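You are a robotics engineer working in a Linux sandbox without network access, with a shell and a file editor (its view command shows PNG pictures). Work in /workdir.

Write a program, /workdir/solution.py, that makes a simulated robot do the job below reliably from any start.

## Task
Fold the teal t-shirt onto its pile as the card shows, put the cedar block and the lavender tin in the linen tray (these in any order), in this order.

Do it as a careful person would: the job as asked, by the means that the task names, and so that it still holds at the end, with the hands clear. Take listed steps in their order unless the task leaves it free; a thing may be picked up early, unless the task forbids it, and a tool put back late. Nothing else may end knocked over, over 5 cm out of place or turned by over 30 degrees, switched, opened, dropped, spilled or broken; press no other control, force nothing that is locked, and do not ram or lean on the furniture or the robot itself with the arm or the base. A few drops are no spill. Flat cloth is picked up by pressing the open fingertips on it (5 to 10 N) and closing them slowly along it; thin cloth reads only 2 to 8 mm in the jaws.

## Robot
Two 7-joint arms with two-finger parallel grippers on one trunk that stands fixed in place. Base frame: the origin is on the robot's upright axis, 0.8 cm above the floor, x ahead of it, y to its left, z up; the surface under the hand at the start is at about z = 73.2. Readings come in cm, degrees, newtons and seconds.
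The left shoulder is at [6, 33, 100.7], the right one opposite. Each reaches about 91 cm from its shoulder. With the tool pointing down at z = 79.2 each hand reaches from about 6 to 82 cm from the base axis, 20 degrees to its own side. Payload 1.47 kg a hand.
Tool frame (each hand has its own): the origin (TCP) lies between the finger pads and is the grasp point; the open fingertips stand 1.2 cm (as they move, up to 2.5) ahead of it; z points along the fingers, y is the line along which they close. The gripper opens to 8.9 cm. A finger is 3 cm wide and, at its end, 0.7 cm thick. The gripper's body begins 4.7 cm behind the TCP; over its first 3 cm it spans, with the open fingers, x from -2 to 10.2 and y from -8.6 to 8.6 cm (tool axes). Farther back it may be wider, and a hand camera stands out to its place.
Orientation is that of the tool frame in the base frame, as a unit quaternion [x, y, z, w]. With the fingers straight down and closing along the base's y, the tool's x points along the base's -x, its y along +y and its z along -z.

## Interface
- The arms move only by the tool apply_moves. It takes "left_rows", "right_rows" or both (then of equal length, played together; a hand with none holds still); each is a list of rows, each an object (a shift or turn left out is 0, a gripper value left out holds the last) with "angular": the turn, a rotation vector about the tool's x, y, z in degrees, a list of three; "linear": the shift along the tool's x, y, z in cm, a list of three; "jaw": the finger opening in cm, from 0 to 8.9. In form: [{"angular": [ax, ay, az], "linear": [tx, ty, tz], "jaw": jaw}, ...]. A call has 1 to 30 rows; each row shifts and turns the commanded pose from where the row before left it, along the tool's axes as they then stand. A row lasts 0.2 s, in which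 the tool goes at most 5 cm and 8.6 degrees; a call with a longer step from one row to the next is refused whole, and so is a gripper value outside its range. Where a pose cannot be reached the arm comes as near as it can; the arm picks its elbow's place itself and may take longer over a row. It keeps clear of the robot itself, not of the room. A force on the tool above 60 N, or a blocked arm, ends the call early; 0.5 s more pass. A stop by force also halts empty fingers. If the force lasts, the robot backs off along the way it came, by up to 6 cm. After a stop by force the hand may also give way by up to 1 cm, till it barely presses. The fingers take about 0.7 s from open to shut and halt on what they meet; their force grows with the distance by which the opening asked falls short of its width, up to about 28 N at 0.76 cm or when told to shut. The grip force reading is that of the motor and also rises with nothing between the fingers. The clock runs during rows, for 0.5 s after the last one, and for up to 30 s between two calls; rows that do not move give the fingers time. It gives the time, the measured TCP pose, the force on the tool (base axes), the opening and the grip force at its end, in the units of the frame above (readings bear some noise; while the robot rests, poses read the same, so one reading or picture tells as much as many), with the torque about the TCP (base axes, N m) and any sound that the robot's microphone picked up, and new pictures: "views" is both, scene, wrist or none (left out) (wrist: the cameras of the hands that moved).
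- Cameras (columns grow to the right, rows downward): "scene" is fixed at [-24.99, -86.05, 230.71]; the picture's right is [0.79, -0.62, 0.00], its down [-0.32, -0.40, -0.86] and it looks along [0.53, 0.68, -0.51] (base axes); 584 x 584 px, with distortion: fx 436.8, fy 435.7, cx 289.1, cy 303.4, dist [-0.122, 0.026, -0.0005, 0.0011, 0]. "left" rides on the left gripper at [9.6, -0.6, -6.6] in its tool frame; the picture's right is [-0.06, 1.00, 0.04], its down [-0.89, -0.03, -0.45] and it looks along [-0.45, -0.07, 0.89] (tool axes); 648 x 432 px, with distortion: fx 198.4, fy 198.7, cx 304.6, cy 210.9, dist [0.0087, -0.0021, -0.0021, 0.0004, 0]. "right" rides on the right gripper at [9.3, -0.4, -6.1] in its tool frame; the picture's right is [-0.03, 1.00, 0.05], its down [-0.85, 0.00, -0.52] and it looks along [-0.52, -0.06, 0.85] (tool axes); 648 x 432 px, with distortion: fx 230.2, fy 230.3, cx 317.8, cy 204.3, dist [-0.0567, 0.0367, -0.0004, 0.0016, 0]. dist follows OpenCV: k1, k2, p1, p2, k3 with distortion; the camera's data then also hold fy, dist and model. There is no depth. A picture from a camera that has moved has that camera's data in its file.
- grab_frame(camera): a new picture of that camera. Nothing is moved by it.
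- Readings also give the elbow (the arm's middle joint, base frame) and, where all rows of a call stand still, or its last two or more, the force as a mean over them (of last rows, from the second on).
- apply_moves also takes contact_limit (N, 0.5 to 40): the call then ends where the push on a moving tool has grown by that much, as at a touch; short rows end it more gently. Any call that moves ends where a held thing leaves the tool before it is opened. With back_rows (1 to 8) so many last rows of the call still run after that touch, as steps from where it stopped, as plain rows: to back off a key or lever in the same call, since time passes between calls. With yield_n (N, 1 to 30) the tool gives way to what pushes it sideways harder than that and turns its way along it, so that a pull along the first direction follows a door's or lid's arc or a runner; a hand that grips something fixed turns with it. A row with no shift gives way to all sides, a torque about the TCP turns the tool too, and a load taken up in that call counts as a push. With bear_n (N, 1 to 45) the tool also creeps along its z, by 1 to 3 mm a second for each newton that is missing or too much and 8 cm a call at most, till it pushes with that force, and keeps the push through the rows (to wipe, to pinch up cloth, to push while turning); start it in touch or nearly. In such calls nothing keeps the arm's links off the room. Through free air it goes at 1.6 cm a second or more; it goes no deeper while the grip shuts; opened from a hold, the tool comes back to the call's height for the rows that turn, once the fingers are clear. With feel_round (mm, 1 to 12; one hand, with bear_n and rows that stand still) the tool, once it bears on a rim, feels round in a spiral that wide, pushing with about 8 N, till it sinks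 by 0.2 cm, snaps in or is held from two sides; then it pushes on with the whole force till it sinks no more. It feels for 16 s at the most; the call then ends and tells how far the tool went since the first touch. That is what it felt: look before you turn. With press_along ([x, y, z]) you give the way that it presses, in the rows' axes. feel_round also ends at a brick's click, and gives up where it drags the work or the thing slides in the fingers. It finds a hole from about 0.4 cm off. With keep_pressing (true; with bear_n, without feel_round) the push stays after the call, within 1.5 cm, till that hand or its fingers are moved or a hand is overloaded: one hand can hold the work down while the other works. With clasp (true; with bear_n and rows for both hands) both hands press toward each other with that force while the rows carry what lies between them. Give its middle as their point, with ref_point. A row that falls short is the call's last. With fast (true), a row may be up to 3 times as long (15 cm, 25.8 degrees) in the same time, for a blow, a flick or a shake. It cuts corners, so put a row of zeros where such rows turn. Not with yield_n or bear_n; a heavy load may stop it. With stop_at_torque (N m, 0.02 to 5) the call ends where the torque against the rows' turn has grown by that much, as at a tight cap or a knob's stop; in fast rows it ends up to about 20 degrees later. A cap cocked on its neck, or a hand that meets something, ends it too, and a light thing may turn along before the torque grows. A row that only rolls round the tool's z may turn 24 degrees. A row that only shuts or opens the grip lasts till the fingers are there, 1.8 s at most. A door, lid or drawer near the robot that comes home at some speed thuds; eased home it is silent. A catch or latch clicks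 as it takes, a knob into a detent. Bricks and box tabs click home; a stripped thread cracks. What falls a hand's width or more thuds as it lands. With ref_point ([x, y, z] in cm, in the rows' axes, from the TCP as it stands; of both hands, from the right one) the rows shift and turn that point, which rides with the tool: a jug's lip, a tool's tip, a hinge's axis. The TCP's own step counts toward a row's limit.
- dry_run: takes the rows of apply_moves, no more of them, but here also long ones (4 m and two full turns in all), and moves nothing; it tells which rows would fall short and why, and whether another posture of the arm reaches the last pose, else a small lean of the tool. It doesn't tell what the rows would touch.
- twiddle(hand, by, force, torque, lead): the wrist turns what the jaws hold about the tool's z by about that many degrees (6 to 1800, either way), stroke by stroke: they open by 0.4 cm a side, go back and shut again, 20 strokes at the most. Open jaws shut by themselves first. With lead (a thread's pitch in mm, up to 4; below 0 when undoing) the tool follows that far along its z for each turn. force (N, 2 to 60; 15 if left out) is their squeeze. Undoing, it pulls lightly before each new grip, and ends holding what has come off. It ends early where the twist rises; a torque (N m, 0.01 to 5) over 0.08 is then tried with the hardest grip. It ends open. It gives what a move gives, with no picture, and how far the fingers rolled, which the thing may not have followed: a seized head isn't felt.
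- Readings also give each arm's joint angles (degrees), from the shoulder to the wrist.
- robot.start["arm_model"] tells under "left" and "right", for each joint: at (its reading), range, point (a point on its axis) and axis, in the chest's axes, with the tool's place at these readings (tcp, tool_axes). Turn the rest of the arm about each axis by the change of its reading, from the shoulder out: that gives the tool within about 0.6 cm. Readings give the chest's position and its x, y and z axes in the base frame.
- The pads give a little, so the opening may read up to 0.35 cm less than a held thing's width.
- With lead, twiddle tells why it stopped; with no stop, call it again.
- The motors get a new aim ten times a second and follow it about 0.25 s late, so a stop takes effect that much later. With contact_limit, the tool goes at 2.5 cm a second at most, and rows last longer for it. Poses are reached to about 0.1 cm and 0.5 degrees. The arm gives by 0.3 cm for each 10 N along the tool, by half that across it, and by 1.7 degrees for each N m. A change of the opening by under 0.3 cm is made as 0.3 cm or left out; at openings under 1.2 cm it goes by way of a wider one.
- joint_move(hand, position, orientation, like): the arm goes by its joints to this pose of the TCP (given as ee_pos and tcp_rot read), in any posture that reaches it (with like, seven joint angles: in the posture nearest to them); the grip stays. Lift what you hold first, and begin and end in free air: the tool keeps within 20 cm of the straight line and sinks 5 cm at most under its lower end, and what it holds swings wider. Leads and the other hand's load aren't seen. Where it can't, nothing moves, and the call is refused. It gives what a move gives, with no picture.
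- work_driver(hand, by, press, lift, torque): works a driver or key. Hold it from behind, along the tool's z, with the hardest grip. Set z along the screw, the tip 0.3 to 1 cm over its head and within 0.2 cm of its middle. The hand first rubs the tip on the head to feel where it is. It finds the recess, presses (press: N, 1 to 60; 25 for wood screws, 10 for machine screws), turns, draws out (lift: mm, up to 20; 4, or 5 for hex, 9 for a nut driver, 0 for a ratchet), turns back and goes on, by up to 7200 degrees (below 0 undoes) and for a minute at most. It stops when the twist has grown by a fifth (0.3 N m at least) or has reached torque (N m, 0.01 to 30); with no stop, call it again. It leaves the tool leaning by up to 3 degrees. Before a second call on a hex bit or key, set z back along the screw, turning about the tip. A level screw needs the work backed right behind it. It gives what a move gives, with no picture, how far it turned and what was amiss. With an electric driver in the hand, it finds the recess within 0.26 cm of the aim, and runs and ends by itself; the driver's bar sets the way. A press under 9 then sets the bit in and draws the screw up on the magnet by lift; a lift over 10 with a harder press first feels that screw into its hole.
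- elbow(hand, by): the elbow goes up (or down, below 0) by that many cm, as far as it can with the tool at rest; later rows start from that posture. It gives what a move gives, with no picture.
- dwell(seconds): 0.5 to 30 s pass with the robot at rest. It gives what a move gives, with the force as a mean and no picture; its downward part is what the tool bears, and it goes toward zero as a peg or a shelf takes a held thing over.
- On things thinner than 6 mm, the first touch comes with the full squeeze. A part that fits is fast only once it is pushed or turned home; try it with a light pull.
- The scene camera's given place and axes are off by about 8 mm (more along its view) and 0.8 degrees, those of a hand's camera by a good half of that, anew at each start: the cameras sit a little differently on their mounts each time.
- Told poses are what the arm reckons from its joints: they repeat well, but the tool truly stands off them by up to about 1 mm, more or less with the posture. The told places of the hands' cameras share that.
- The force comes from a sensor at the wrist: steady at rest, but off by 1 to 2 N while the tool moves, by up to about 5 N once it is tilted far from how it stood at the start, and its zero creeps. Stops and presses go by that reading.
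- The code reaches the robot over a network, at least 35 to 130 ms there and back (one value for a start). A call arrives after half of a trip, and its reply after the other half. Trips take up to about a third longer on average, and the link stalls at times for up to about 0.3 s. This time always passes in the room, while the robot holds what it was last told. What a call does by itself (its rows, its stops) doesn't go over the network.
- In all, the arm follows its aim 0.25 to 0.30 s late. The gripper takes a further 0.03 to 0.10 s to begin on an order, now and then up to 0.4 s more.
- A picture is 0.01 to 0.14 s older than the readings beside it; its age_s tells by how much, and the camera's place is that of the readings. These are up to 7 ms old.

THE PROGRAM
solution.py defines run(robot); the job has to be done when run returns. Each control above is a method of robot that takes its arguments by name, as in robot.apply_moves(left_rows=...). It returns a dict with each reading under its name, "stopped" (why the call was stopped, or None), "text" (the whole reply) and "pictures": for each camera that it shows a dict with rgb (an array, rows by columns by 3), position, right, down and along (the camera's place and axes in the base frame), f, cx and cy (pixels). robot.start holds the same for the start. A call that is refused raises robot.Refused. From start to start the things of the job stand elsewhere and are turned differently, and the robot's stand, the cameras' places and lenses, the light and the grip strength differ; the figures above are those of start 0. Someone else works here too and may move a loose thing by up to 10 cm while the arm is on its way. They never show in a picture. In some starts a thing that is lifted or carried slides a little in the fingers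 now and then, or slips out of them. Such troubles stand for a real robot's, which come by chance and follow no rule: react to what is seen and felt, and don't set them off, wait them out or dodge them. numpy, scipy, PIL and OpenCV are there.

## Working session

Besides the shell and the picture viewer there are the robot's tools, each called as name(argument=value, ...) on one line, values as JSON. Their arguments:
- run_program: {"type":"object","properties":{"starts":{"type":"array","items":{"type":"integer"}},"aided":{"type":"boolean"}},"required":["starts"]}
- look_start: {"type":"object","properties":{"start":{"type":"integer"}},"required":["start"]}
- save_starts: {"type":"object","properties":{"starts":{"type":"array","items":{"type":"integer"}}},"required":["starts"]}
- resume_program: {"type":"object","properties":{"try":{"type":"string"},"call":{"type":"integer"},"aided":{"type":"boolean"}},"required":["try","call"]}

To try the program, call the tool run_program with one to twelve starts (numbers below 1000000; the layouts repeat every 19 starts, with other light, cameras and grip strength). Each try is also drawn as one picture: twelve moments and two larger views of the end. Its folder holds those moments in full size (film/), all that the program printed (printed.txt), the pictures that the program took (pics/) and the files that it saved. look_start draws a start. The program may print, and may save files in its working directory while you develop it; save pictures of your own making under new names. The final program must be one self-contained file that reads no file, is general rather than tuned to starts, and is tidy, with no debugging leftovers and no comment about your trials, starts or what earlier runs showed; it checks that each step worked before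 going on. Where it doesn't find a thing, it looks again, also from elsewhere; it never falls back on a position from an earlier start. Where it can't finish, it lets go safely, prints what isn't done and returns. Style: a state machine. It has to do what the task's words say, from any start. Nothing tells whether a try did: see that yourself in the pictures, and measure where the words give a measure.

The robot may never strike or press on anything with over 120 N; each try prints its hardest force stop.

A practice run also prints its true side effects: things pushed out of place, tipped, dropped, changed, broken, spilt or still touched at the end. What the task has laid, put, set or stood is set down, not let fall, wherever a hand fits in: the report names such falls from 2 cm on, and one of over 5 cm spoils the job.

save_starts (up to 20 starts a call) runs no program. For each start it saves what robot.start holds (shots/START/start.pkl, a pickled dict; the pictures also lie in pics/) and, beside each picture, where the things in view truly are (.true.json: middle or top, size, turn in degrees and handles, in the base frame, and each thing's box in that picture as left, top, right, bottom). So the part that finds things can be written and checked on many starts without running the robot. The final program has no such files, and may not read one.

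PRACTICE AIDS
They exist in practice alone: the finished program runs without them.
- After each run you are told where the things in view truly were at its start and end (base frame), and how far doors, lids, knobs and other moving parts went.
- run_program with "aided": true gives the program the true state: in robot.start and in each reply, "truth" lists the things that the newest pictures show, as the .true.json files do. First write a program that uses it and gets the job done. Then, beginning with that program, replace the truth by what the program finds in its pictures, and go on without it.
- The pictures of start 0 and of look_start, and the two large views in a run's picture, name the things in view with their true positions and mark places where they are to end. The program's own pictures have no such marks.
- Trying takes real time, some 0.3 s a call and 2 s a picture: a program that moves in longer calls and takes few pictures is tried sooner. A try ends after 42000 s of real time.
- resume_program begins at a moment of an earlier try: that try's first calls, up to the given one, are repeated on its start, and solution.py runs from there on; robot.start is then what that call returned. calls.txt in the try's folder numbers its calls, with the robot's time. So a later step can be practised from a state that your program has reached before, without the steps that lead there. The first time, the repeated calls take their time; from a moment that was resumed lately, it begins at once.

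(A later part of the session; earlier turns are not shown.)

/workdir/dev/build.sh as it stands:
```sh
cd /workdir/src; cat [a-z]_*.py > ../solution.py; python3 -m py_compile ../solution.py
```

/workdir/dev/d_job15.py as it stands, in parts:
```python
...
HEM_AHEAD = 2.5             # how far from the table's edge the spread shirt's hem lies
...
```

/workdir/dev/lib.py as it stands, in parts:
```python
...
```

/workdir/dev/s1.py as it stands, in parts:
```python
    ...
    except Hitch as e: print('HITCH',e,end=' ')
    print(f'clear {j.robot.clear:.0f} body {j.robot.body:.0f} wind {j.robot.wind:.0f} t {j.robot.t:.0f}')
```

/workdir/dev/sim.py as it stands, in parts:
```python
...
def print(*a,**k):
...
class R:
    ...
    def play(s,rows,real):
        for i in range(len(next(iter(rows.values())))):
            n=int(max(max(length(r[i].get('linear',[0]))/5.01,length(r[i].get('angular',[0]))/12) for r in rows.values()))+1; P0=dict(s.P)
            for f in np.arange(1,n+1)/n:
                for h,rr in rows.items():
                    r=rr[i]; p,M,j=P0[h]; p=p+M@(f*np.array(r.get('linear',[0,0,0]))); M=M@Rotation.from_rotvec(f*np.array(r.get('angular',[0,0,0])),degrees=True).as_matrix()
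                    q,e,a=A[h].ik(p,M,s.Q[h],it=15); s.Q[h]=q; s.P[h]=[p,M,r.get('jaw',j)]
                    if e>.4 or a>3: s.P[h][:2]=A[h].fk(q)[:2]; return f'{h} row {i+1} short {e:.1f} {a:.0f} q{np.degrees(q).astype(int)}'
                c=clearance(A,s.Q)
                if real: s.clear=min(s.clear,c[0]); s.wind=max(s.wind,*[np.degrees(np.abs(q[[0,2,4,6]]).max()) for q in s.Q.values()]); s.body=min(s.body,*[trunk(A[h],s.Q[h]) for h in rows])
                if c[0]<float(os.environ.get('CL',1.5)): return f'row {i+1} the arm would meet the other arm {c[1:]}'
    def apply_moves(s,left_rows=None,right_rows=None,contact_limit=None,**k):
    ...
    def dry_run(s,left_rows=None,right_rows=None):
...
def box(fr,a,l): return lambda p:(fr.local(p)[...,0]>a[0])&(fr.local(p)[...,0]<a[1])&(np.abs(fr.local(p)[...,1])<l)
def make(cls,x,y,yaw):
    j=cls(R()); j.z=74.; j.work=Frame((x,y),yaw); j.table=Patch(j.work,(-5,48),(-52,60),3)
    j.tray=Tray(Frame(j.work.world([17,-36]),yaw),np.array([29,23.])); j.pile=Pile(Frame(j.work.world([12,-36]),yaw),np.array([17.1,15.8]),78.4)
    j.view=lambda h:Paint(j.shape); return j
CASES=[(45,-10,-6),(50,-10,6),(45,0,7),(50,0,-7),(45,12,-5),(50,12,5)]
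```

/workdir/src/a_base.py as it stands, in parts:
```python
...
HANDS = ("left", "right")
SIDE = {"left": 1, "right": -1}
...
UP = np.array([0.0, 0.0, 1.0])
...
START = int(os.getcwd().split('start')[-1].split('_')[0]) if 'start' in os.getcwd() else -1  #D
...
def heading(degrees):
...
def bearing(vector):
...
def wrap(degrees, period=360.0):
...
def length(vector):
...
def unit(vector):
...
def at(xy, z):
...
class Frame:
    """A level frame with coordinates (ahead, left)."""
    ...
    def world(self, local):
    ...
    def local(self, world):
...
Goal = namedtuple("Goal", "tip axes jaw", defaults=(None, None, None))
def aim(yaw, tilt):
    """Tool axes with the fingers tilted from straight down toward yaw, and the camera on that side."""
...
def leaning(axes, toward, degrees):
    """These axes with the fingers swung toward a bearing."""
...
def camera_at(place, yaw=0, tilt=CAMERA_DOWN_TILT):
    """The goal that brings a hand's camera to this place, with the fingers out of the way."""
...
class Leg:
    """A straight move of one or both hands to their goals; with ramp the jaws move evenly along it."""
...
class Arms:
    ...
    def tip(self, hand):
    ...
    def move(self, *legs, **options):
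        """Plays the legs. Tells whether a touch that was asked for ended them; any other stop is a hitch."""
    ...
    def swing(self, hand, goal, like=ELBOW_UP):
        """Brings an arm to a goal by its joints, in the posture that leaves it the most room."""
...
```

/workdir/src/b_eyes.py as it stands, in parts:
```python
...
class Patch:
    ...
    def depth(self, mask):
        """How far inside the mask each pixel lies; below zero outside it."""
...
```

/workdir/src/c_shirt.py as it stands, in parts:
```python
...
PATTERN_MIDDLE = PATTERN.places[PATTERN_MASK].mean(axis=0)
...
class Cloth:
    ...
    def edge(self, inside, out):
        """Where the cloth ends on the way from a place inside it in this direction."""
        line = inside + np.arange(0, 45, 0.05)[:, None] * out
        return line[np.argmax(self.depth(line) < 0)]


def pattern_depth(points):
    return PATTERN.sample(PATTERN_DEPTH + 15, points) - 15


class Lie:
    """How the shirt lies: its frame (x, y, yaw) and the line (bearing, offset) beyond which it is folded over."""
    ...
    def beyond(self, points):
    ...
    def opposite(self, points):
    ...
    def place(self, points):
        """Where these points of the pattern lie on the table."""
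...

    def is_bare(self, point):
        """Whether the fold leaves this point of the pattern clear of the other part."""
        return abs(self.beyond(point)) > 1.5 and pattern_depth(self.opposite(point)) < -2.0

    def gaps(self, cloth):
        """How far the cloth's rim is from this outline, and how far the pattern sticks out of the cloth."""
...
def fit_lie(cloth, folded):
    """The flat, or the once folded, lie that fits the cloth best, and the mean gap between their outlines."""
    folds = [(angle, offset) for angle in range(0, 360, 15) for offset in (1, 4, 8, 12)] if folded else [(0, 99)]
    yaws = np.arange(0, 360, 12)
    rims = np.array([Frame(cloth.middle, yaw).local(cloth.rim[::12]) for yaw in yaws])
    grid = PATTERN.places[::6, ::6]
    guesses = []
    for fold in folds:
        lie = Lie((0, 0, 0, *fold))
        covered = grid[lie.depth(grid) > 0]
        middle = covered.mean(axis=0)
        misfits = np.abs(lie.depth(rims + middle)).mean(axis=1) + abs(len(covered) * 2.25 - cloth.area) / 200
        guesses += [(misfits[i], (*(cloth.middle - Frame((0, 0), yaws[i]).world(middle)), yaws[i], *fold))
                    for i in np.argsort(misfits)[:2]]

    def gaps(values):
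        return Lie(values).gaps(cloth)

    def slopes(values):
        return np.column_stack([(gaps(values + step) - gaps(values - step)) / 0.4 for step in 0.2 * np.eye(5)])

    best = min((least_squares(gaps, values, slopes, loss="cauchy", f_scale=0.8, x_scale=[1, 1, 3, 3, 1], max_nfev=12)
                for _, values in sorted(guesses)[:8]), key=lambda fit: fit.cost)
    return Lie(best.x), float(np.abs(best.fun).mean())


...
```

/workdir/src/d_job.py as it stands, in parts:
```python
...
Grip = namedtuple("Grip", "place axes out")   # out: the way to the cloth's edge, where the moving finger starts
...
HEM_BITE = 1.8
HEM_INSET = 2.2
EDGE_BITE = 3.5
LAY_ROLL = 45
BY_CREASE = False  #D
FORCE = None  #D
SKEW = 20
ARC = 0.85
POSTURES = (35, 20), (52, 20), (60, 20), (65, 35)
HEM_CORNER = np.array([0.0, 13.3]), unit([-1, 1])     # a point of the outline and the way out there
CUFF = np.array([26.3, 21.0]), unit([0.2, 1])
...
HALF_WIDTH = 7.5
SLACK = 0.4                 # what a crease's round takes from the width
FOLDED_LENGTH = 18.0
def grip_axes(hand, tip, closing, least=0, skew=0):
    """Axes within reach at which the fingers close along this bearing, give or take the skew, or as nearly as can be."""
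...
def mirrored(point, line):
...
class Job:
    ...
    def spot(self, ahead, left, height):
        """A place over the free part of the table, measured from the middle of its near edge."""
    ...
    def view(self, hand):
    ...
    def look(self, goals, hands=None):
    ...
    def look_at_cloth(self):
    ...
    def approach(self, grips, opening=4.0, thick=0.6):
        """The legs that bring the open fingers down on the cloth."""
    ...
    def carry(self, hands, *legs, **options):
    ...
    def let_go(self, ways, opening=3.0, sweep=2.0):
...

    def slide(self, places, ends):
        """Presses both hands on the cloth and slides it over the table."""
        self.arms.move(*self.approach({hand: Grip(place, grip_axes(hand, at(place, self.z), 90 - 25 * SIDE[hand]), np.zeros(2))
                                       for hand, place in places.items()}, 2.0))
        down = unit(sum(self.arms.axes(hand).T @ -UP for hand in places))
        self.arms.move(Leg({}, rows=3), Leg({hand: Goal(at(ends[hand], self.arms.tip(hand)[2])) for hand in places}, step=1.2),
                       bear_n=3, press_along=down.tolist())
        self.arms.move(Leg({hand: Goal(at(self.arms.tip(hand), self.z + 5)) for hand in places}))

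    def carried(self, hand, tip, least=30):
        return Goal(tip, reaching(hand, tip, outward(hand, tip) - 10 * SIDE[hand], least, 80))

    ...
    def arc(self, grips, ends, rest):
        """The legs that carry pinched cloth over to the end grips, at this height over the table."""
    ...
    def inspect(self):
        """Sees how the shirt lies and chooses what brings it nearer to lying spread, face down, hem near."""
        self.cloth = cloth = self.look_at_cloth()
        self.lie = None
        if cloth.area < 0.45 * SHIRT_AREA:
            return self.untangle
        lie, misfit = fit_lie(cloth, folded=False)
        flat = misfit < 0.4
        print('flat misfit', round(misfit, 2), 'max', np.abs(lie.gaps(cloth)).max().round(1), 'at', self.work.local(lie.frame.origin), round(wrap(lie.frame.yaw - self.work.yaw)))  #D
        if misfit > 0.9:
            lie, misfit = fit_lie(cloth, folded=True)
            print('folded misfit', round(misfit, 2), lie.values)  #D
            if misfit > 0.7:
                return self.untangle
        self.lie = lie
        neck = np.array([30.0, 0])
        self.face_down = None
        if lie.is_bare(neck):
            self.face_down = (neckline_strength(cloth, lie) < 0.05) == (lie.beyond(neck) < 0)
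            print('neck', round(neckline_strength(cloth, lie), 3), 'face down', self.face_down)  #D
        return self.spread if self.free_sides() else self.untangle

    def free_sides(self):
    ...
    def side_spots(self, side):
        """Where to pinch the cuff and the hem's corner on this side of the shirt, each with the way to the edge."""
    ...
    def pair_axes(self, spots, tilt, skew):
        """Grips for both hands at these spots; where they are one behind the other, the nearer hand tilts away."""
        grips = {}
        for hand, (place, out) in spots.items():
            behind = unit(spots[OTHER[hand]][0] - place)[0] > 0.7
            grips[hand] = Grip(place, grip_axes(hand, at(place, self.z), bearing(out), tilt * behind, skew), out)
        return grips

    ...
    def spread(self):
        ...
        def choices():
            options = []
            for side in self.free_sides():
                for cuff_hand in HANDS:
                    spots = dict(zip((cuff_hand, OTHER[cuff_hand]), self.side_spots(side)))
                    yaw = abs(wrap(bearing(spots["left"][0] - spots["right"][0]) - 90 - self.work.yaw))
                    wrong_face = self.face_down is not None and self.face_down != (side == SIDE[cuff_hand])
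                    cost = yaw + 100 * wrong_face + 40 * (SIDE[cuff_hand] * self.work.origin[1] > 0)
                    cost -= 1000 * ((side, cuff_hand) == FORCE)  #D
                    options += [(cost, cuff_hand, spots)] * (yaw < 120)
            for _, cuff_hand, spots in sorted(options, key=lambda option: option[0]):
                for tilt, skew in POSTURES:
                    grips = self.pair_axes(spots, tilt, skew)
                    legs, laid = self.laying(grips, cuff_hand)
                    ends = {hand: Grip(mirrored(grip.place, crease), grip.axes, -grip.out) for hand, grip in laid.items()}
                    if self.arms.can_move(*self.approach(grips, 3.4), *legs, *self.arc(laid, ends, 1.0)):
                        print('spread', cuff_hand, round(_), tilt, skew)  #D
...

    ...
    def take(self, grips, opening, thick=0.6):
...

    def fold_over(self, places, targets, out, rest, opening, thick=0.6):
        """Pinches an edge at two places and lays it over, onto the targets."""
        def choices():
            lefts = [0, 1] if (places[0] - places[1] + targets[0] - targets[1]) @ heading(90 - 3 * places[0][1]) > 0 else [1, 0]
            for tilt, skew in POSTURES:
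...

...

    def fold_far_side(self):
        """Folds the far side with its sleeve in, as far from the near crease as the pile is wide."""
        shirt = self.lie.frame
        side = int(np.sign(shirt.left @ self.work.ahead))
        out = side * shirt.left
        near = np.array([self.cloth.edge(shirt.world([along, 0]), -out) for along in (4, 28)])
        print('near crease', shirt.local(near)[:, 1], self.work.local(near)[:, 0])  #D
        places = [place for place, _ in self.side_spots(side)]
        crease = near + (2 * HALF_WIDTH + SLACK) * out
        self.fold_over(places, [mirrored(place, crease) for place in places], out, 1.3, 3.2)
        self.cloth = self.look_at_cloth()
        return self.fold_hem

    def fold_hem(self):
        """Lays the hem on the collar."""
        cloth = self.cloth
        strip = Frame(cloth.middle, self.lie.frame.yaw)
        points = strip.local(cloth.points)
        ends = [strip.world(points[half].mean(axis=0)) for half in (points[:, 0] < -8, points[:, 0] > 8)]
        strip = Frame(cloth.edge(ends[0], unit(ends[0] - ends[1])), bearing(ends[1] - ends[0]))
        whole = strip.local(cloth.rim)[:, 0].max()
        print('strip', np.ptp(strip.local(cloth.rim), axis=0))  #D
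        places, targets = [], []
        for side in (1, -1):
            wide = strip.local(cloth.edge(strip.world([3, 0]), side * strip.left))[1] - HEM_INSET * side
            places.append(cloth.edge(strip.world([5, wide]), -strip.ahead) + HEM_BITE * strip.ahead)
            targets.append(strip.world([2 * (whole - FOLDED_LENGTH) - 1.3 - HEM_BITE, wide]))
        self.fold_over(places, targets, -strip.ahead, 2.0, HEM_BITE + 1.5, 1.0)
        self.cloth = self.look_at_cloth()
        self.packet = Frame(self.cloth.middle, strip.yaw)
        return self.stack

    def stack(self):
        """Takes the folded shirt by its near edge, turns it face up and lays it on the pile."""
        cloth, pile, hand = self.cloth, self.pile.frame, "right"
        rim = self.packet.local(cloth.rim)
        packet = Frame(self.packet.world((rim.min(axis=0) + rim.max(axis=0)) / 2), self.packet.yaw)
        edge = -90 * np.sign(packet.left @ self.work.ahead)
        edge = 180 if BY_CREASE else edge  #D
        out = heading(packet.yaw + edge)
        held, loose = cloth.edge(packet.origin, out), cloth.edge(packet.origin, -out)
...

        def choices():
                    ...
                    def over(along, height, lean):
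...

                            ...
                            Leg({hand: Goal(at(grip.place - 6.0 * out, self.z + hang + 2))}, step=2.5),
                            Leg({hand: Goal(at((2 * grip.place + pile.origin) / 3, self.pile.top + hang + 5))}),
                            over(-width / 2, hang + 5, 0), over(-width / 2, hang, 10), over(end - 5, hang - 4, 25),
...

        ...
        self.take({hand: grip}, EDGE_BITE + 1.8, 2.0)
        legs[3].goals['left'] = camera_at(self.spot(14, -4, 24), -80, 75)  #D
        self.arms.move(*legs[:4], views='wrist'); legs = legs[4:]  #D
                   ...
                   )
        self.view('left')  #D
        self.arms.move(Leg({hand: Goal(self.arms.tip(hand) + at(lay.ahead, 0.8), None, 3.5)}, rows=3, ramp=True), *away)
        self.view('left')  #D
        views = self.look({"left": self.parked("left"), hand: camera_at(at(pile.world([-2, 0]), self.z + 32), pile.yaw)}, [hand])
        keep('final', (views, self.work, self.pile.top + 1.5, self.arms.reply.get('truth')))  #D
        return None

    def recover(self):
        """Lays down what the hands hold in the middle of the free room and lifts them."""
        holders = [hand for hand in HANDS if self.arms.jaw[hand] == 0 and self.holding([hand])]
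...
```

```bash
cd /workdir; python3 - <<'E'
s=open('src/d_job.py').read()
s=s.replace("""            grips[hand] = Grip(place, grip_axes(hand, at(place, self.z), bearing(out), tilt * behind, skew), out)
""","""            axes = grip_axes(hand, at(place, self.z), bearing(out), max(tilt, 0) * behind, skew)
            if behind and tilt < 0:
                axes = aim(wrap(bearing(out) + 90, 180) + (180 - skew) * SIDE[hand], tilt)
            grips[hand] = Grip(place, axes, out)
""")
s=s.replace("POSTURES = (35, 20), (52, 20), (60, 20), (65, 35)","POSTURES = (35, 20), (52, 20), (60, 35)\nHEM_POSTURES = (-15, 10), (-25, 15), (-35, 25), (-45, 30)")
s=s.replace("def fold_over(self, places, targets, out, rest, opening, thick=0.6):","def fold_over(self, places, targets, out, postures, rest, opening, thick=0.6):")
s=s.replace("""            for tilt, skew in POSTURES:
                for left""","""            for tilt, skew in postures:
                for left""")
s=s.replace("out, 1.3, 3.2)","out, POSTURES, 1.3, 3.2)").replace("-strip.ahead, 2.0, HEM_BITE","-strip.ahead, HEM_POSTURES, 2.0, HEM_BITE")
s=s.replace("heading(90 - 3 * places[0][1])","heading(90 - np.clip(3 * (places[0][1] + targets[0][1]), -40, 40))")
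open('src/d_job.py','w').write(s)
E
cd dev; sed -i "s/s.wind=max(s.wind,\*\[np.degrees(np.abs(q\[\[0,2,4,6\]\]).max()) for q in s.Q.values()\])/s.wind=np.max([s.wind+np.zeros(4),*[np.degrees(np.abs(q[[0,2,4,6]])) for q in s.Q.values()]],0)/" sim.py; sed -i 's/wind {j.robot.wind:.0f}/wind {j.robot.wind.astype(int)}/' s1.py;  V=1 python3 s1.py fold_hem+ fold_hem- stack+ | sed 's/strip \[[^]]*\]//; s/the arm would meet the other arm//' | tr -d '\n' | sed 's/ t [0-9]*/\n/g'; python3 - <<'E'
from sim import *
c=CASES[0]; j=make(Job,*c); sg=1
f0=Frame((0,0),c[2]+38*sg); o=j.work.world([31,-20*sg])-f0.world([0,-13.3*sg]); n=heading(142*sg); j.lie=Lie((*o,f0.yaw,142*sg,(np.array([0,-13.3*sg])-PATTERN_MIDDLE)@n))
j.shape=lambda p:j.lie.depth(p)>0; j.cloth=j.look_at_cloth()
for m in (CUFF,HEM_CORNER):
  for s in (1,-1): p=m[0]*[1,s]; print(p,j.lie.beyond(p),pattern_depth(j.lie.opposite(p)),j.cloth.depth(j.lie.place(p)),j.work.local(j.lie.place(p)),'\n')
E
```

```text
fold_hem+ (45, -10, -6)     dry: row 1  ((4), (4))   dry: row 1  ((4), (4))   dry: left row 1 short 0.0 4 q[ 44  30  11  91 -34  47 172]   dry: row 1  ((5), (5))   dry: left row 1 short 0.0 4 q[ 59  28  -8 101 -22  25 172]   dry: row 1  ((5), (5))fold 0 -45 30 clear 5 body 6 wind [ 93  97  52 172]
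fold_hem+ (50, -10, 6)     dry: row 1  ((4), (3))   dry: row 1  ((5), (5))   dry: left row 1 short 0.0 6 q[ 47  38   2  76 -29  54 172]   dry: row 1  ((5), (5))   dry: left row 1 short 0.0 4 q[ 43  32   5  89 -33  38 172]   dry: row 1  ((5), (5))   dry: left row 1 short 0.0 4 q[ 46  28   0  99 -35  23 172]   dry: row 1  ((5), (7))HITCH the arms find no way clear 18 body 33 wind [16 25 36 64]
fold_hem+ (45, 0, 7)     dry: row 1  ((4), (4))   dry: left row 1 short 0.0 7 q[ 24  22  25 100 -38  59 172]   dry: row 1  ((5), (5))   dry: left row 1 short 0.0 4 q[ 13  16  34 110 -44  49 172]fold 1 -35 25 clear 3 body 25 wind [ 33  63 138 114]
fold_hem+ (50, 0, -7)     dry: row 1  ((4), (4))   dry: row 1  ((4), (4))   dry: left row 1 short 0.0 3 q[ 42  24   1 102 -26  35 172]   dry: right row 1 short 0.0 10 q[  2   2  16 136 -29  20 172]fold 0 -35 25 clear 3 body 14 wind [ 82  39 109 172]
fold_hem+ (45, 12, -5)     dry: row 1  ((4), (4))   dry: left row 1 short 0.0 10 q[ 15  11  23 120 -30  41 172]   dry: right row 1 short 0.0 5 q[ 10   4  27 127 -36  35 172]   dry: left row 1 short 0.0 7 q[  3   6  32 129 -35  27 172]   dry: right row 1 short 0.0 12 q[  9   2  22 136 -39  15 172]   dry: left row 1 short 0.0 12 q[ 29   6   3 136 -34   7 172]   dry: right row 1 short 0.1 21 q[ 13   2  13 140 -56   1 172]   dry: left row 6 short 0.0 4 q[  9   6  24 151   1 -21 172]HITCH the arms find no way clear 18 body 30 wind [15 30 34 66]
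fold_hem+ (50, 12, 5)     dry: row 1  ((4), (4))   dry: left row 1 short 0.0 4 q[ 14  17  20 109 -33  48 172]   dry: right row 9 short 0.0 5 q[ 96  67 -77  83  66  55 172]   dry: left row 1 short 0.0 9 q[ 26  14   6 117 -31  32 172]   dry: right row 15 short 0.0 5 q[ 92  80 -66  69  74  37 172]   dry: left row 1 short 0.0 4 q[ 19  11   9 125 -35  16 172]fold 1 -45 30 clear 5 body 6 wind [ 93  45  55 172]
fold_hem- (45, -10, -6)     dry: row 1  ((4), (4))   dry: right row 1 short 0.0 10 q[ 13  13  27 115 -34  49 172]   dry: left row 1 short 0.0 6 q[ 24   8   6 129 -26  21 172]   dry: right row 1 short 0.0 7 q[ -1   7  39 124 -39  37 172]fold 1 -35 25 clear 4 body -1 wind [114  76  71 172]
fold_hem- (50, -10, 6)     dry: row 1  ((4), (4))   dry: right row 1 short 0.0 4 q[ 29  18   9 109 -26  42 172]   dry: left row 1 short 0.0 10 q[ 26   9   5 124 -31  30 172]   dry: right row 1 short 0.0 7 q[ 46  16 -10 118 -19  24 172]   dry: left row 1 short 0.0 4 q[ 16   6  10 131 -35  14 172]   dry: row 11  ((5), (5))   dry: left row 1 short 0.0 3 q[ 27   6  -4 137 -39   0 172]fold 0 -45 30 clear 2 body 25 wind [100  86  48 172]
fold_hem- (45, 0, 7)     dry: right row 1 short 0.0 5 q[ 31  22  18 102 -33  51 172]   dry: row 1  ((4), (4))   dry: right row 1 short 0.0 9 q[ 47  18   0 111 -28  33 172]   dry: left row 10 short 0.0 5 q[-68 -73  91 107  75  58 172]   dry: right row 1 short 0.0 5 q[ 39  14   5 120 -34  18 172]fold 1 -35 25 clear 4 body 23 wind [ 51  76 117 168]
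fold_hem- (50, 0, -7)     dry: row 1  ((4), (4))   dry: row 1  ((4), (4))   dry: row 1  ((5), (5))   dry: right row 1 short 0.0 7 q[ 35  24   8  99 -34  45 172]fold 1 -35 25 clear 2 body 14 wind [ 90  57  72 172]
fold_hem- (45, 12, -5)     dry: row 1  ((3), (4))   dry: row 1  ((5), (5))   dry: right row 1 short 0.0 4 q[ 38  32  20  85 -42  58 172]   dry: row 1  ((5), (5))   dry: right row 1 short 0.0 7 q[ 54  28  -2  95 -30  37 172]   dry: row 1  ((5), (5))   dry: right row 1 short 0.0 7 q[ 59  25 -10 104 -32  22 172]fold 1 -45 30 clear 2 body 21 wind [ 77  67 172  81]
fold_hem- (50, 12, 5)     dry: row 1  ((3), (4))   dry: row 1  ((5), (5))   dry: right row 1 short 0.0 4 q[ 56  43  -6  71 -17  48 172]   dry: row 1  ((5), (5))   dry: right row 1 short 0.0 8 q[ 92  76 -66  68  67  39 172]   dry: row 1  ((5), (5))fold 0 -45 30 clear 5 body 6 wind [ 88  77  73 172]
stack+ (45, -10, -6) stack 45 -6 clear 17 body 29 wind [165 113  46  65]
stack+ (50, -10, 6) stack 45 6 clear 17 body 29 wind [164 110  42  77]
stack+ (45, 0, 7) stack 45 7 clear 17 body 28 wind [142 106  38  76]
stack+ (50, 0, -7) stack 45 -7 clear 17 body 29 wind [152 106  40  81]
stack+ (45, 12, -5) stack 45 -5 clear 14 body 20 wind [127 103  42  87]
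stack+ (50, 12, 5) stack 45 5 clear 14 body 26 wind [131 103  39  91]
[26.3 21. ] 0.3925057838132959 0.019124985 -0.21926308 [31.4 23.2] 
 [ 26.3 -21. ] -25.465276179864357 -15.0 -20.0 [56.5 -9.9] 
 [ 0.  13.3] 16.376595243662514 7.0399647 8.868572 [47.4  1. ] 
 [  0.  -13.3] 0.0 -0.05000019 -0.5656338 [ 31. -20.] 
 
```

```bash
cd /workdir; python3 - <<'E'
s=open('src/d_job.py').read()
s=s.replace("""            axes = grip_axes(hand, at(place, self.z), bearing(out), max(tilt, 0) * behind, skew)
            if behind and tilt < 0:
                axes = aim(wrap(bearing(out) + 90, 180) + (180 - skew) * SIDE[hand], tilt)
            grips[hand] = Grip(place, axes, out)
""","""            grips[hand] = Grip(place, grip_axes(hand, at(place, self.z), bearing(out), tilt * behind, skew), out)
""").replace("\nHEM_POSTURES = (-15, 10), (-25, 15), (-35, 25), (-45, 30)","\nPULL = 12\nEND_LEAN = 0\nHEM_TILT = 15\nHEM_WIDEN = 0.2\nTURN_JAW = 8.0\nHEM_AHEAD = 2.5")
a=s.index('    def fold_over(self'); b=s.index('    def stack(self):')
s=s[:a]+'''    def fold_far_side(self):
        """Folds the far side with its sleeve in, as far from the near crease as the pile is wide."""
        shirt = self.lie.frame
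        side = int(np.sign(shirt.left @ self.work.ahead))
        out = side * shirt.left
        near = np.array([self.cloth.edge(shirt.world([along, 0]), -out) for along in (4, 28)])
        print('near crease', shirt.local(near)[:, 1], self.work.local(near)[:, 0])  #D
        places = dict(zip(HANDS[::-side], (place for place, _ in self.side_spots(side))))
        crease = near + (2 * HALF_WIDTH + SLACK) * out
        grips = self.pair_axes({hand: (place, out) for hand, place in places.items()}, 0, SKEW)
        ends = self.pair_axes({hand: (mirrored(place, crease), -out) for hand, place in places.items()}, 0, SKEW)
        self.take(grips, 3.2)
        self.carry(HANDS, *self.arc(grips, ends, 1.3))
        self.let_go(dict.fromkeys(HANDS, -out))
        self.cloth = self.look_at_cloth()
        self.strip = self.cloth.strip(shirt.yaw)
        return self.turn_strip

    def turn_strip(self):
        """Presses both hands on the shirt and slides it round till its hem is nearest."""
        strip = self.strip
        angle = wrap(self.work.yaw - strip.yaw)
        goal = self.work.world([HEM_AHEAD, np.clip(self.work.local([55, 0])[1], -8, 8)])
        alongs = dict(zip(HANDS, (28, 4) if angle < 0 else (4, 28)))

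        def grips(share):
            frame = Frame(strip.origin + share * (goal - strip.origin), strip.yaw + share * angle)
            return {hand: Grip(frame.world([along, 0]), aim(frame.yaw, 25), np.zeros(2)) for hand, along in alongs.items()}

        self.arms.move(*self.approach(grips(0), TURN_JAW, 0.8))
        self.arms.move(Leg({}, rows=3), *[Leg({hand: Goal(at(grip.place, self.arms.tip(hand)[2]), grip.axes)
                                               for hand, grip in grips(share).items()}) for share in np.linspace(0, 1, 25)[1:]],
                       bear_n=3, press_along=(aim(0, 25).T @ -UP).tolist())
        self.arms.move(Leg({hand: Goal(at(self.arms.tip(hand), self.z + 6)) for hand in HANDS}))
        self.cloth = self.look_at_cloth()
        self.strip = self.cloth.strip(self.work.yaw)
        return self.fold_hem

    def fold_hem(self):
        """Draws the shirt nearer by the corners of its hem and lays the hem on the collar."""
        cloth, strip = self.cloth, self.strip
        whole = strip.local(cloth.rim)[:, 0].max()
        print('strip', np.ptp(strip.local(cloth.rim), axis=0), self.work.local(strip.origin), round(wrap(strip.yaw - self.work.yaw), 1))  #D
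        grips, drawn, ends = {}, {}, {}
        for hand, side in SIDE.items():
            wide = strip.local(cloth.edge(strip.world([3, 0]), side * strip.left))[1] - HEM_INSET * side
            place = cloth.edge(strip.world([5, wide]), -strip.ahead) + HEM_BITE * strip.ahead
            axes = aim(strip.yaw + 85 * side, -HEM_TILT)
            grips[hand] = Grip(place, axes, -strip.ahead)
            drawn[hand] = Grip(place - PULL * strip.ahead, axes, -strip.ahead)
            ends[hand] = Grip(strip.world([2 * (whole - FOLDED_LENGTH) - 1.3 - HEM_BITE - PULL, wide + HEM_WIDEN * side]),
                              leaning(axes, strip.yaw + 180, END_LEAN), strip.ahead)
        self.take(grips, HEM_BITE + 1.5, 1.0)
        self.carry(HANDS, Leg({hand: Goal(at(grip.place - strip.ahead, self.z + 1.2)) for hand, grip in grips.items()}),
                   Leg({hand: Goal(at(grip.place, self.z + 1.2)) for hand, grip in drawn.items()}, step=2.5), Leg({}),
                   *self.arc(drawn, ends, 2.0),
                   views="wrist",  #D
                   )
        self.let_go(dict.fromkeys(HANDS, strip.ahead))
        self.cloth = self.look_at_cloth()
        self.packet = Frame(self.cloth.middle, strip.yaw)
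        return self.stack

'''+s[b:]
s=s.replace("""        edge = -90 * np.sign(packet.left @ self.work.ahead)
        edge = 180 if BY_CREASE else edge  #D
""","""        edge = EDGE
""").replace("BY_CREASE = False  #D","EDGE = -90").replace("camera_at(self.spot(14, -4, 24), -80, 75)","camera_at(at(pile.world([-16, 42]), self.z + 17), -72, 95)")
a=s.index('    def slide(self'); b=s.index('    def carried(self'); s=s[:a]+s[b:]
open('src/d_job.py','w').write(s)
s=open('src/c_shirt.py').read()
s=s.replace('''        return line[np.argmax(self.depth(line) < 0)]
''','''        return line[np.argmax(self.depth(line) < 0)]

    def strip(self, yaw):
        """The frame at the hem of a shirt whose sides are folded in, and whose collar lies toward about this yaw."""
        along = (self.points - self.middle) @ heading(yaw)
        lower, upper = (self.points[half].mean(axis=0) for half in (along < along.min() / 2, along > along.max() / 2))
        return Frame(self.edge(lower, unit(lower - upper)), bearing(upper - lower))
''')
open('src/c_shirt.py','w').write(s)
E
cd dev; cat > s1.py <<'E'
from sim import *
import lib
def lie_at(j,a,l,yaw,fold=(0,99)): return Lie((*j.work.world([a,l]),j.work.yaw+yaw,*fold))
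for name in sys.argv[1:]:
  for c in CASES:
    j=make(Job,*c); sg=-1 if name[-1]=='-' else 1; st=name.strip('+-'); j.face_down=None; lib.FORCE=None
    j.lie=lie_at(j,10.5,-17.5*sg,90*sg,(90*sg,7.5)); fr=j.lie.frame
    if st in('flatL','flatR'): j.lie=lie_at(j,2.5,0,0); lib.FORCE=(1 if st[-1]=='L' else -1,'left' if sg>0 else 'right'); st='spread'
    if st=='cuffs': j.lie=lie_at(j,8,0,0,(0,8)); st='spread'
    if st=='diag': j.lie=lie_at(j,39.5,-9.6*sg,144*sg,(-143*sg,3.2)); st='spread'
    j.shape=lambda p:j.lie.depth(p)>0
    if st in('fold_hem','stack'): fr=Frame(j.work.world([2.5,np.clip(j.work.local([55,0])[1],-8,8)]),c[2])
    if st in('fold_hem','turn_strip'): j.shape=box(fr,(0,35),7.5); j.strip=fr
    if st=='stack': j.shape=box(fr,(5.5,23.3),7.5); j.packet=fr; lib.EDGE={'+':90,'-':-90}.get(name[-1],180)
    print(name,c,end=' ')
    try: j.cloth=j.look_at_cloth(); getattr(j,st)(); j.look_at_cloth()
    except Hitch as e: print('HITCH',e,end=' ')
    print(f'clear {j.robot.clear:.0f} body {j.robot.body:.0f} wind {j.robot.wind.astype(int)} t {j.robot.t:.0f}')
E
cat > s.sh <<'E'
V=1 python3 /workdir/dev/s1.py "$@" 2>&1 | sed 's/strip \[[^c]*//; s/the arm would meet the other arm//; s/  */ /g' | tr -d '\n' | sed 's/ t [0-9]*/\n/g' | cut -c1-260
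E
sh s.sh turn_strip+ fold_hem stack- diag+ cuffs
```

```text
turn_strip+ (45, -10, -6) clear 5 body 7 wind [115 90 87 140]
turn_strip+ (50, -10, 6) clear 5 body 14 wind [102 77 64 145]
turn_strip+ (45, 0, 7) clear 6 body 14 wind [117 88 63 151]
turn_strip+ (50, 0, -7) clear 3 body 12 wind [ 99 74 51 130]
turn_strip+ (45, 12, -5) clear 5 body 12 wind [114 80 58 135]
turn_strip+ (50, 12, 5) clear 5 body 20 wind [ 77 50 50 136]
fold_hem (45, -10, -6) clear 6 body 27 wind [ 15 29 29 107]
fold_hem (50, -10, 6) clear 6 body 30 wind [ 18 31 36 116]
fold_hem (45, 0, 7) clear 6 body 26 wind [ 15 35 27 116]
fold_hem (50, 0, -7) clear 6 body 30 wind [ 16 28 28 113]
fold_hem (45, 12, -5) clear 6 body 26 wind [ 15 39 34 121]
fold_hem (50, 12, 5) clear 6 body 31 wind [ 17 24 34 105]
stack- (45, -10, -6) stack 45 -6 clear 14 body 27 wind [168 136 62 50]
stack- (50, -10, 6) stack 45 6 clear 14 body 29 wind [166 133 67 64]
stack- (45, 0, 7) stack 45 7 clear 15 body 29 wind [123 130 87 67]
stack- (50, 0, -7) stack 45 -7 ! left row 2 short 1.4 4 q[ 113 -113 -121 136 -54 -8 -74] HITCH a pose was out of reach clear 18 body 32 wind [116 122 51 70]
stack- (45, 12, -5) stack 45 -5 clear 14 body 27 wind [ 82 128 46 107]
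stack- (50, 12, 5) stack 45 5 ! left row 2 short 0.4 1 q[ 90 -113 -122 142 -22 13 -106] HITCH a pose was out of reach clear 18 body 31 wind [ 88 122 34 100]
diag+ (45, -10, -6) spread left 66 35 20 clear 8 body 29 wind [31 71 50 85]
diag+ (50, -10, 6) spread left 66 35 20 clear 4 body 32 wind [37 64 58 64]
diag+ (45, 0, 7) spread left 66 35 20 clear 7 body 29 wind [125 157 61 83]
diag+ (50, 0, -7) spread left 66 35 20 clear 9 body 30 wind [46 73 32 99]
diag+ (45, 12, -5) spread left 106 35 20 clear 9 body 27 wind [ 43 30 124 126]
diag+ (50, 12, 5) spread left 106 35 20 clear 7 body 21 wind [ 53 65 56 101]
cuffs (45, -10, -6) spread left 72 35 20 clear 9 body 16 wind [ 47 52 96 118]
cuffs (50, -10, 6) spread left 72 35 20 clear 9 body 23 wind [ 58 63 50 131]
cuffs (45, 0, 7) spread right 72 35 20 clear 7 body 27 wind [ 73 77 84 100]
cuffs (50, 0, -7) spread right 72 35 20 clear 10 body 25 wind [ 54 71 59 117]
cuffs (45, 12, -5) spread right 72 35 20 clear 10 body 18 wind [ 54 55 108 137]
cuffs (50, 12, 5) spread right 72 35 20 clear 6 body 18 wind [ 60 60 83 124]
```

```bash
cd /workdir; python3 - <<'E'
s=open('src/d_job.py').read()
s=s.replace("""            return {hand: Grip(frame.world([along, 0]), aim(frame.yaw, 25), np.zeros(2)) for hand, along in alongs.items()}""",
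"""            return {hand: Grip(frame.world([along, 0]), aim(frame.yaw + 0.15 * angle * (1 - share) - 20 * SIDE[hand] * share, 25),
                               np.zeros(2)) for hand, along in alongs.items()}""")
s=s.replace("""        legs[3].goals['left'] = camera_at(at(pile.world([-16, 42]), self.z + 17), -72, 95)  #D
""","").replace("""                   )
        self.view('left')  #D
""","""                   )
""").replace("""        self.view('left')  #D
""","").replace("""self.pile.top + 1.5, self.arms.reply.get('truth')))  #D
""","""self.pile.top + 1.5, self.arms.reply.get('truth')))  #D
        self.truth()  #D
        self.arms.swing(hand, camera_at(at(pile.world([-24, 0]), self.z + 20), pile.yaw, 65)); self.look({hand: camera_at(at(pile.world([-24, 0]), self.z + 15), pile.yaw, 70)})  #D
        self.arms.swing(hand, camera_at(at(pile.world([-24, 20]), self.z + 25), pile.yaw + 40, 45)); self.look({hand: camera_at(at(pile.world([-2, 26]), self.z + 12), pile.yaw + 80, 60)})  #D
""")
s=s.replace("""        return self.spread if self.free_sides() else self.untangle
""","""        side = np.sign(lie.normal[1])
        crease = -lie.beyond(np.array([(0, 0), (33.0, 0)]))
        print('crease', crease, 'max', np.abs(lie.gaps(cloth)).max().round(1))  #D
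        if misfit < 0.4 and abs(wrap(lie.frame.yaw - self.work.yaw - 90 * side)) < 15 and np.abs(crease - HALF_WIDTH).max() < 2.0:
            return self.fold_far_side
        return self.spread if self.free_sides() else self.untangle
""")
open('src/d_job.py','w').write(s)
s=open('src/c_shirt.py').read()
s=s.replace("""    return Lie(best.x), float""","""    return Lie(best.x).by_larger_part(), float""")
s=s.replace("""    def is_bare(self, point):""","""    def by_larger_part(self):
        \"\"\"The same lie, told so that the smaller part is the one that is folded over.\"\"\"
        if self.offset >= 0:
            return self
        hem, collar = self.frame.world(self.opposite(np.array([(0.0, 0), (1, 0)])))
        return Lie((*hem, bearing(collar - hem), 180 - self.values[3], -self.offset))

    def is_bare(self, point):""")
open('src/c_shirt.py','w').write(s)
E
cat > src/z_dev.py <<'E'
VAR = {11: {}, 30: dict(EDGE_BITE=2.5, PULL=15, END_LEAN=20, TURN_JAW=2.0), 49: dict(EDGE=180, EDGE_BITE=2.5, ARC=.75),
       68: dict(EDGE=180, EDGE_BITE=4, HEM_BITE=1.4), 87: dict(EDGE_BITE=4.5, LAY_ROLL=55, HEM_INSET=3),
       106: dict(EDGE=90, EDGE_BITE=3, HEM_WIDEN=.6, END_LEAN=20, PULL=15), 125: dict(EDGE_BITE=3, LAY_ROLL=25, FORCE=(-1, 'right'))}.get(START, {})
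class Dev(Job):
    def truth(self):
        for t in self.robot.dry_run(left_rows=[{}]).get('truth', []):
            if 'teal' in t['name']:
                print('  TRUE top', round(t['top_z'] - self.z, 1), t['lies_open'])
                if length(np.array(t['centre'][:2]) - self.pile.frame.origin) < 8: print('  TRUE corners', self.pile.frame.local(np.array(t['corners'])).round(1).tolist(), 'neck', self.pile.frame.local(t['neck']))
    def look_at_cloth(self):
        cloth = Job.look_at_cloth(self); self.truth()
        return cloth

def run(robot):
    import traceback
    globals().update(VAR)
    j = Dev(robot); state = j.survey; n = 0
    try:
        while state and n < 40 and j.arms.reply['time_s'] < 240:
            print('STATE', state.__name__, 't', j.arms.reply['time_s']); n += 1
            try:
                state = state()
            except Hitch as e:
                print('HITCH', e); state = j.recover
    except Exception as e:
        print('CRASH', traceback.format_exc(-3))
    print(' ' * 2500)
E
cd dev; sh build.sh; cat m.sh; N=8 sh m.sh 11 2>&1 | cut -c1-200 | tail -12; sed -i 's/^Arms.show=.*/Arms.show=lambda *a:None; Job.truth=lambda s:None/' sim.py; sh s.sh turn_strip- stack stack- stack+ flatL- flatR- | grep '(50, -10\|(45, -10'; python3 - <<'E'
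from lib import *
l=Lie((50,3,20,40,-3)); m=l.by_larger_part(); p=np.array([[3,4.],[26,21],[0,-13]]); print(l.place(p),m.place(p*[1,-1]))
E
```

```text
sh /workdir/dev/build.sh; for s in "$@"; do timeout 200 python3 /workdir/dev/mock.py $s 2>&1 | grep -v '^  [a-z_]* n\|^  keep\|^ *$' | cut -c1-200 | tail -${N:-14}; done
STATE spread t 215.00000000000003
spread left 113 35 20
STATE inspect t 234.60000000000005
flat misfit 0.11 max 0.7 at [2.4 0.8] -4
neck 0.122 face down False
crease [116.7  83.7] max 0.7
STATE spread t 238.40000000000003
spread left 113 35 20
turn_strip- (45, -10, -6) clear 6 body 23 wind [ 76 73 62 137]
turn_strip- (50, -10, 6) clear 4 body 23 wind [ 72 57 44 118]
stack (45, -10, -6)  dry: right row 6 short 0.0 8 q[ -4 10 4 96 0 72 -172] dry: right row 9 short 0.2 60 q[ -59 -6 44 150 136 14 -172] dry: right row 6 short 0.0 8 q[ -4 10 4 96 0 72 -172] dry: right row 10 short 0.1 12 q[ -33 0 24 150 91 1 -172] dry: right ro
stack (50, -10, 6)  dry: right row 6 short 0.0 4 q[ -7 29 17 70 -12 78 -172] dry: right row 6 short 0.0 6 q[ 19 31 -28 71 17 77 172] dry: right row 6 short 0.0 4 q[ -7 29 17 70 -12 78 -172] dry: right row 6 short 0.0 6 q[ 19 31 -28 71 17 77 172] dry: right row
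stack- (45, -10, -6) stack 45 -6 HITCH a move by the joints was refused: no clear 18 body 32 wind [21 21 49 50]
stack- (50, -10, 6) stack 45 6 clear 18 body 30 wind [127 143 47 109]
stack+ (45, -10, -6) stack 45 -6 HITCH a move by the joints was refused: no clear 18 body 31 wind [44 21 36 50]
stack+ (50, -10, 6) stack 45 6 clear 18 body 30 wind [127 143 47 109]
flatL- (45, -10, -6)  dry: row 1 ((6), (5))spread right -851 52 20 clear 2 body 28 wind [ 22 45 155 152]
flatL- (50, -10, 6)  dry: row 1 ((6), (5)) dry: row 1 ((6), (5)) dry: row 1 ((6), (4))spread left 71 35 20 clear 10 body 26 wind [ 48 56 109 129]
flatR- (45, -10, -6) spread right -889 35 20 clear 11 body 25 wind [ 48 70 77 105]
flatR- (50, -10, 6) spread right -889 35 20 clear 6 body 26 wind [51 70 72 87]
[[51.5  7.8]
 [44.4 -8. ]
 [54.4 -9.2]] [[51.5  7.8]
 [44.4 -8. ]
 [54.4 -9.2]]
```

```bash
cd /workdir; python3 - <<'E'
s=open('src/d_job.py').read()
a=s.index("        self.arms.swing(hand, camera_at(at(pile.world([-24, 0])"); b=s.index("        return None\n",a)
s=s[:a]+"""        self.arms.swing(hand, camera_at(at(pile.world([-22, 0]), self.z + 26), pile.yaw, 65)); self.look({hand: camera_at(at(pile.world([-22, 0]), self.z + 15), pile.yaw, 70), 'left': camera_at(self.spot(14, -4, 20), -80, 70)})  #D
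"""+s[b:]
s=s.replace("""Leg({hand: Goal(at((2 * grip.place + pile.origin) / 3, self.pile.top + hang + 5))}),""","""Leg({hand: Goal(at((2 * grip.place + pile.origin) / 3, self.pile.top + hang + 5),
                                            aim((yaw + wrap(yaw - turned)) / 2, 0))}),""")
open('src/d_job.py','w').write(s)
E
cd dev; sh build.sh; sed -i 's/^CASES=\[/CASES=[(49.1,-8.5,-3.5)] if os.environ.get("E") else [/; s/j.work.world(\[12,-36\])/j.work.world([13,-44] if os.environ.get("E") else [12,-38])/' sim.py; E=1 sh s.sh stack stack- stack+ flatL+ fold_far_side+ turn_strip+ fold_hem
```

```text
stack (49.1, -8.5, -3.5) stack 45 -94 clear 18 body 31 wind [165 139 125 74]
stack- (49.1, -8.5, -3.5) stack 45 -4 clear 18 body 32 wind [165 139 48 74]
stack+ (49.1, -8.5, -3.5) stack 45 -4 clear 18 body 31 wind [165 139 47 74]
flatL+ (49.1, -8.5, -3.5) spread left -929 35 20 clear 10 body 21 wind [ 49 57 94 113]
fold_far_side+ (49.1, -8.5, -3.5) near crease [7.7 7.7] [2.8 2.8] clear 5 body 32 wind [34 72 42 67]
turn_strip+ (49.1, -8.5, -3.5) clear 4 body 17 wind [ 96 71 67 128]
fold_hem (49.1, -8.5, -3.5) clear 6 body 30 wind [ 15 24 30 106]
```

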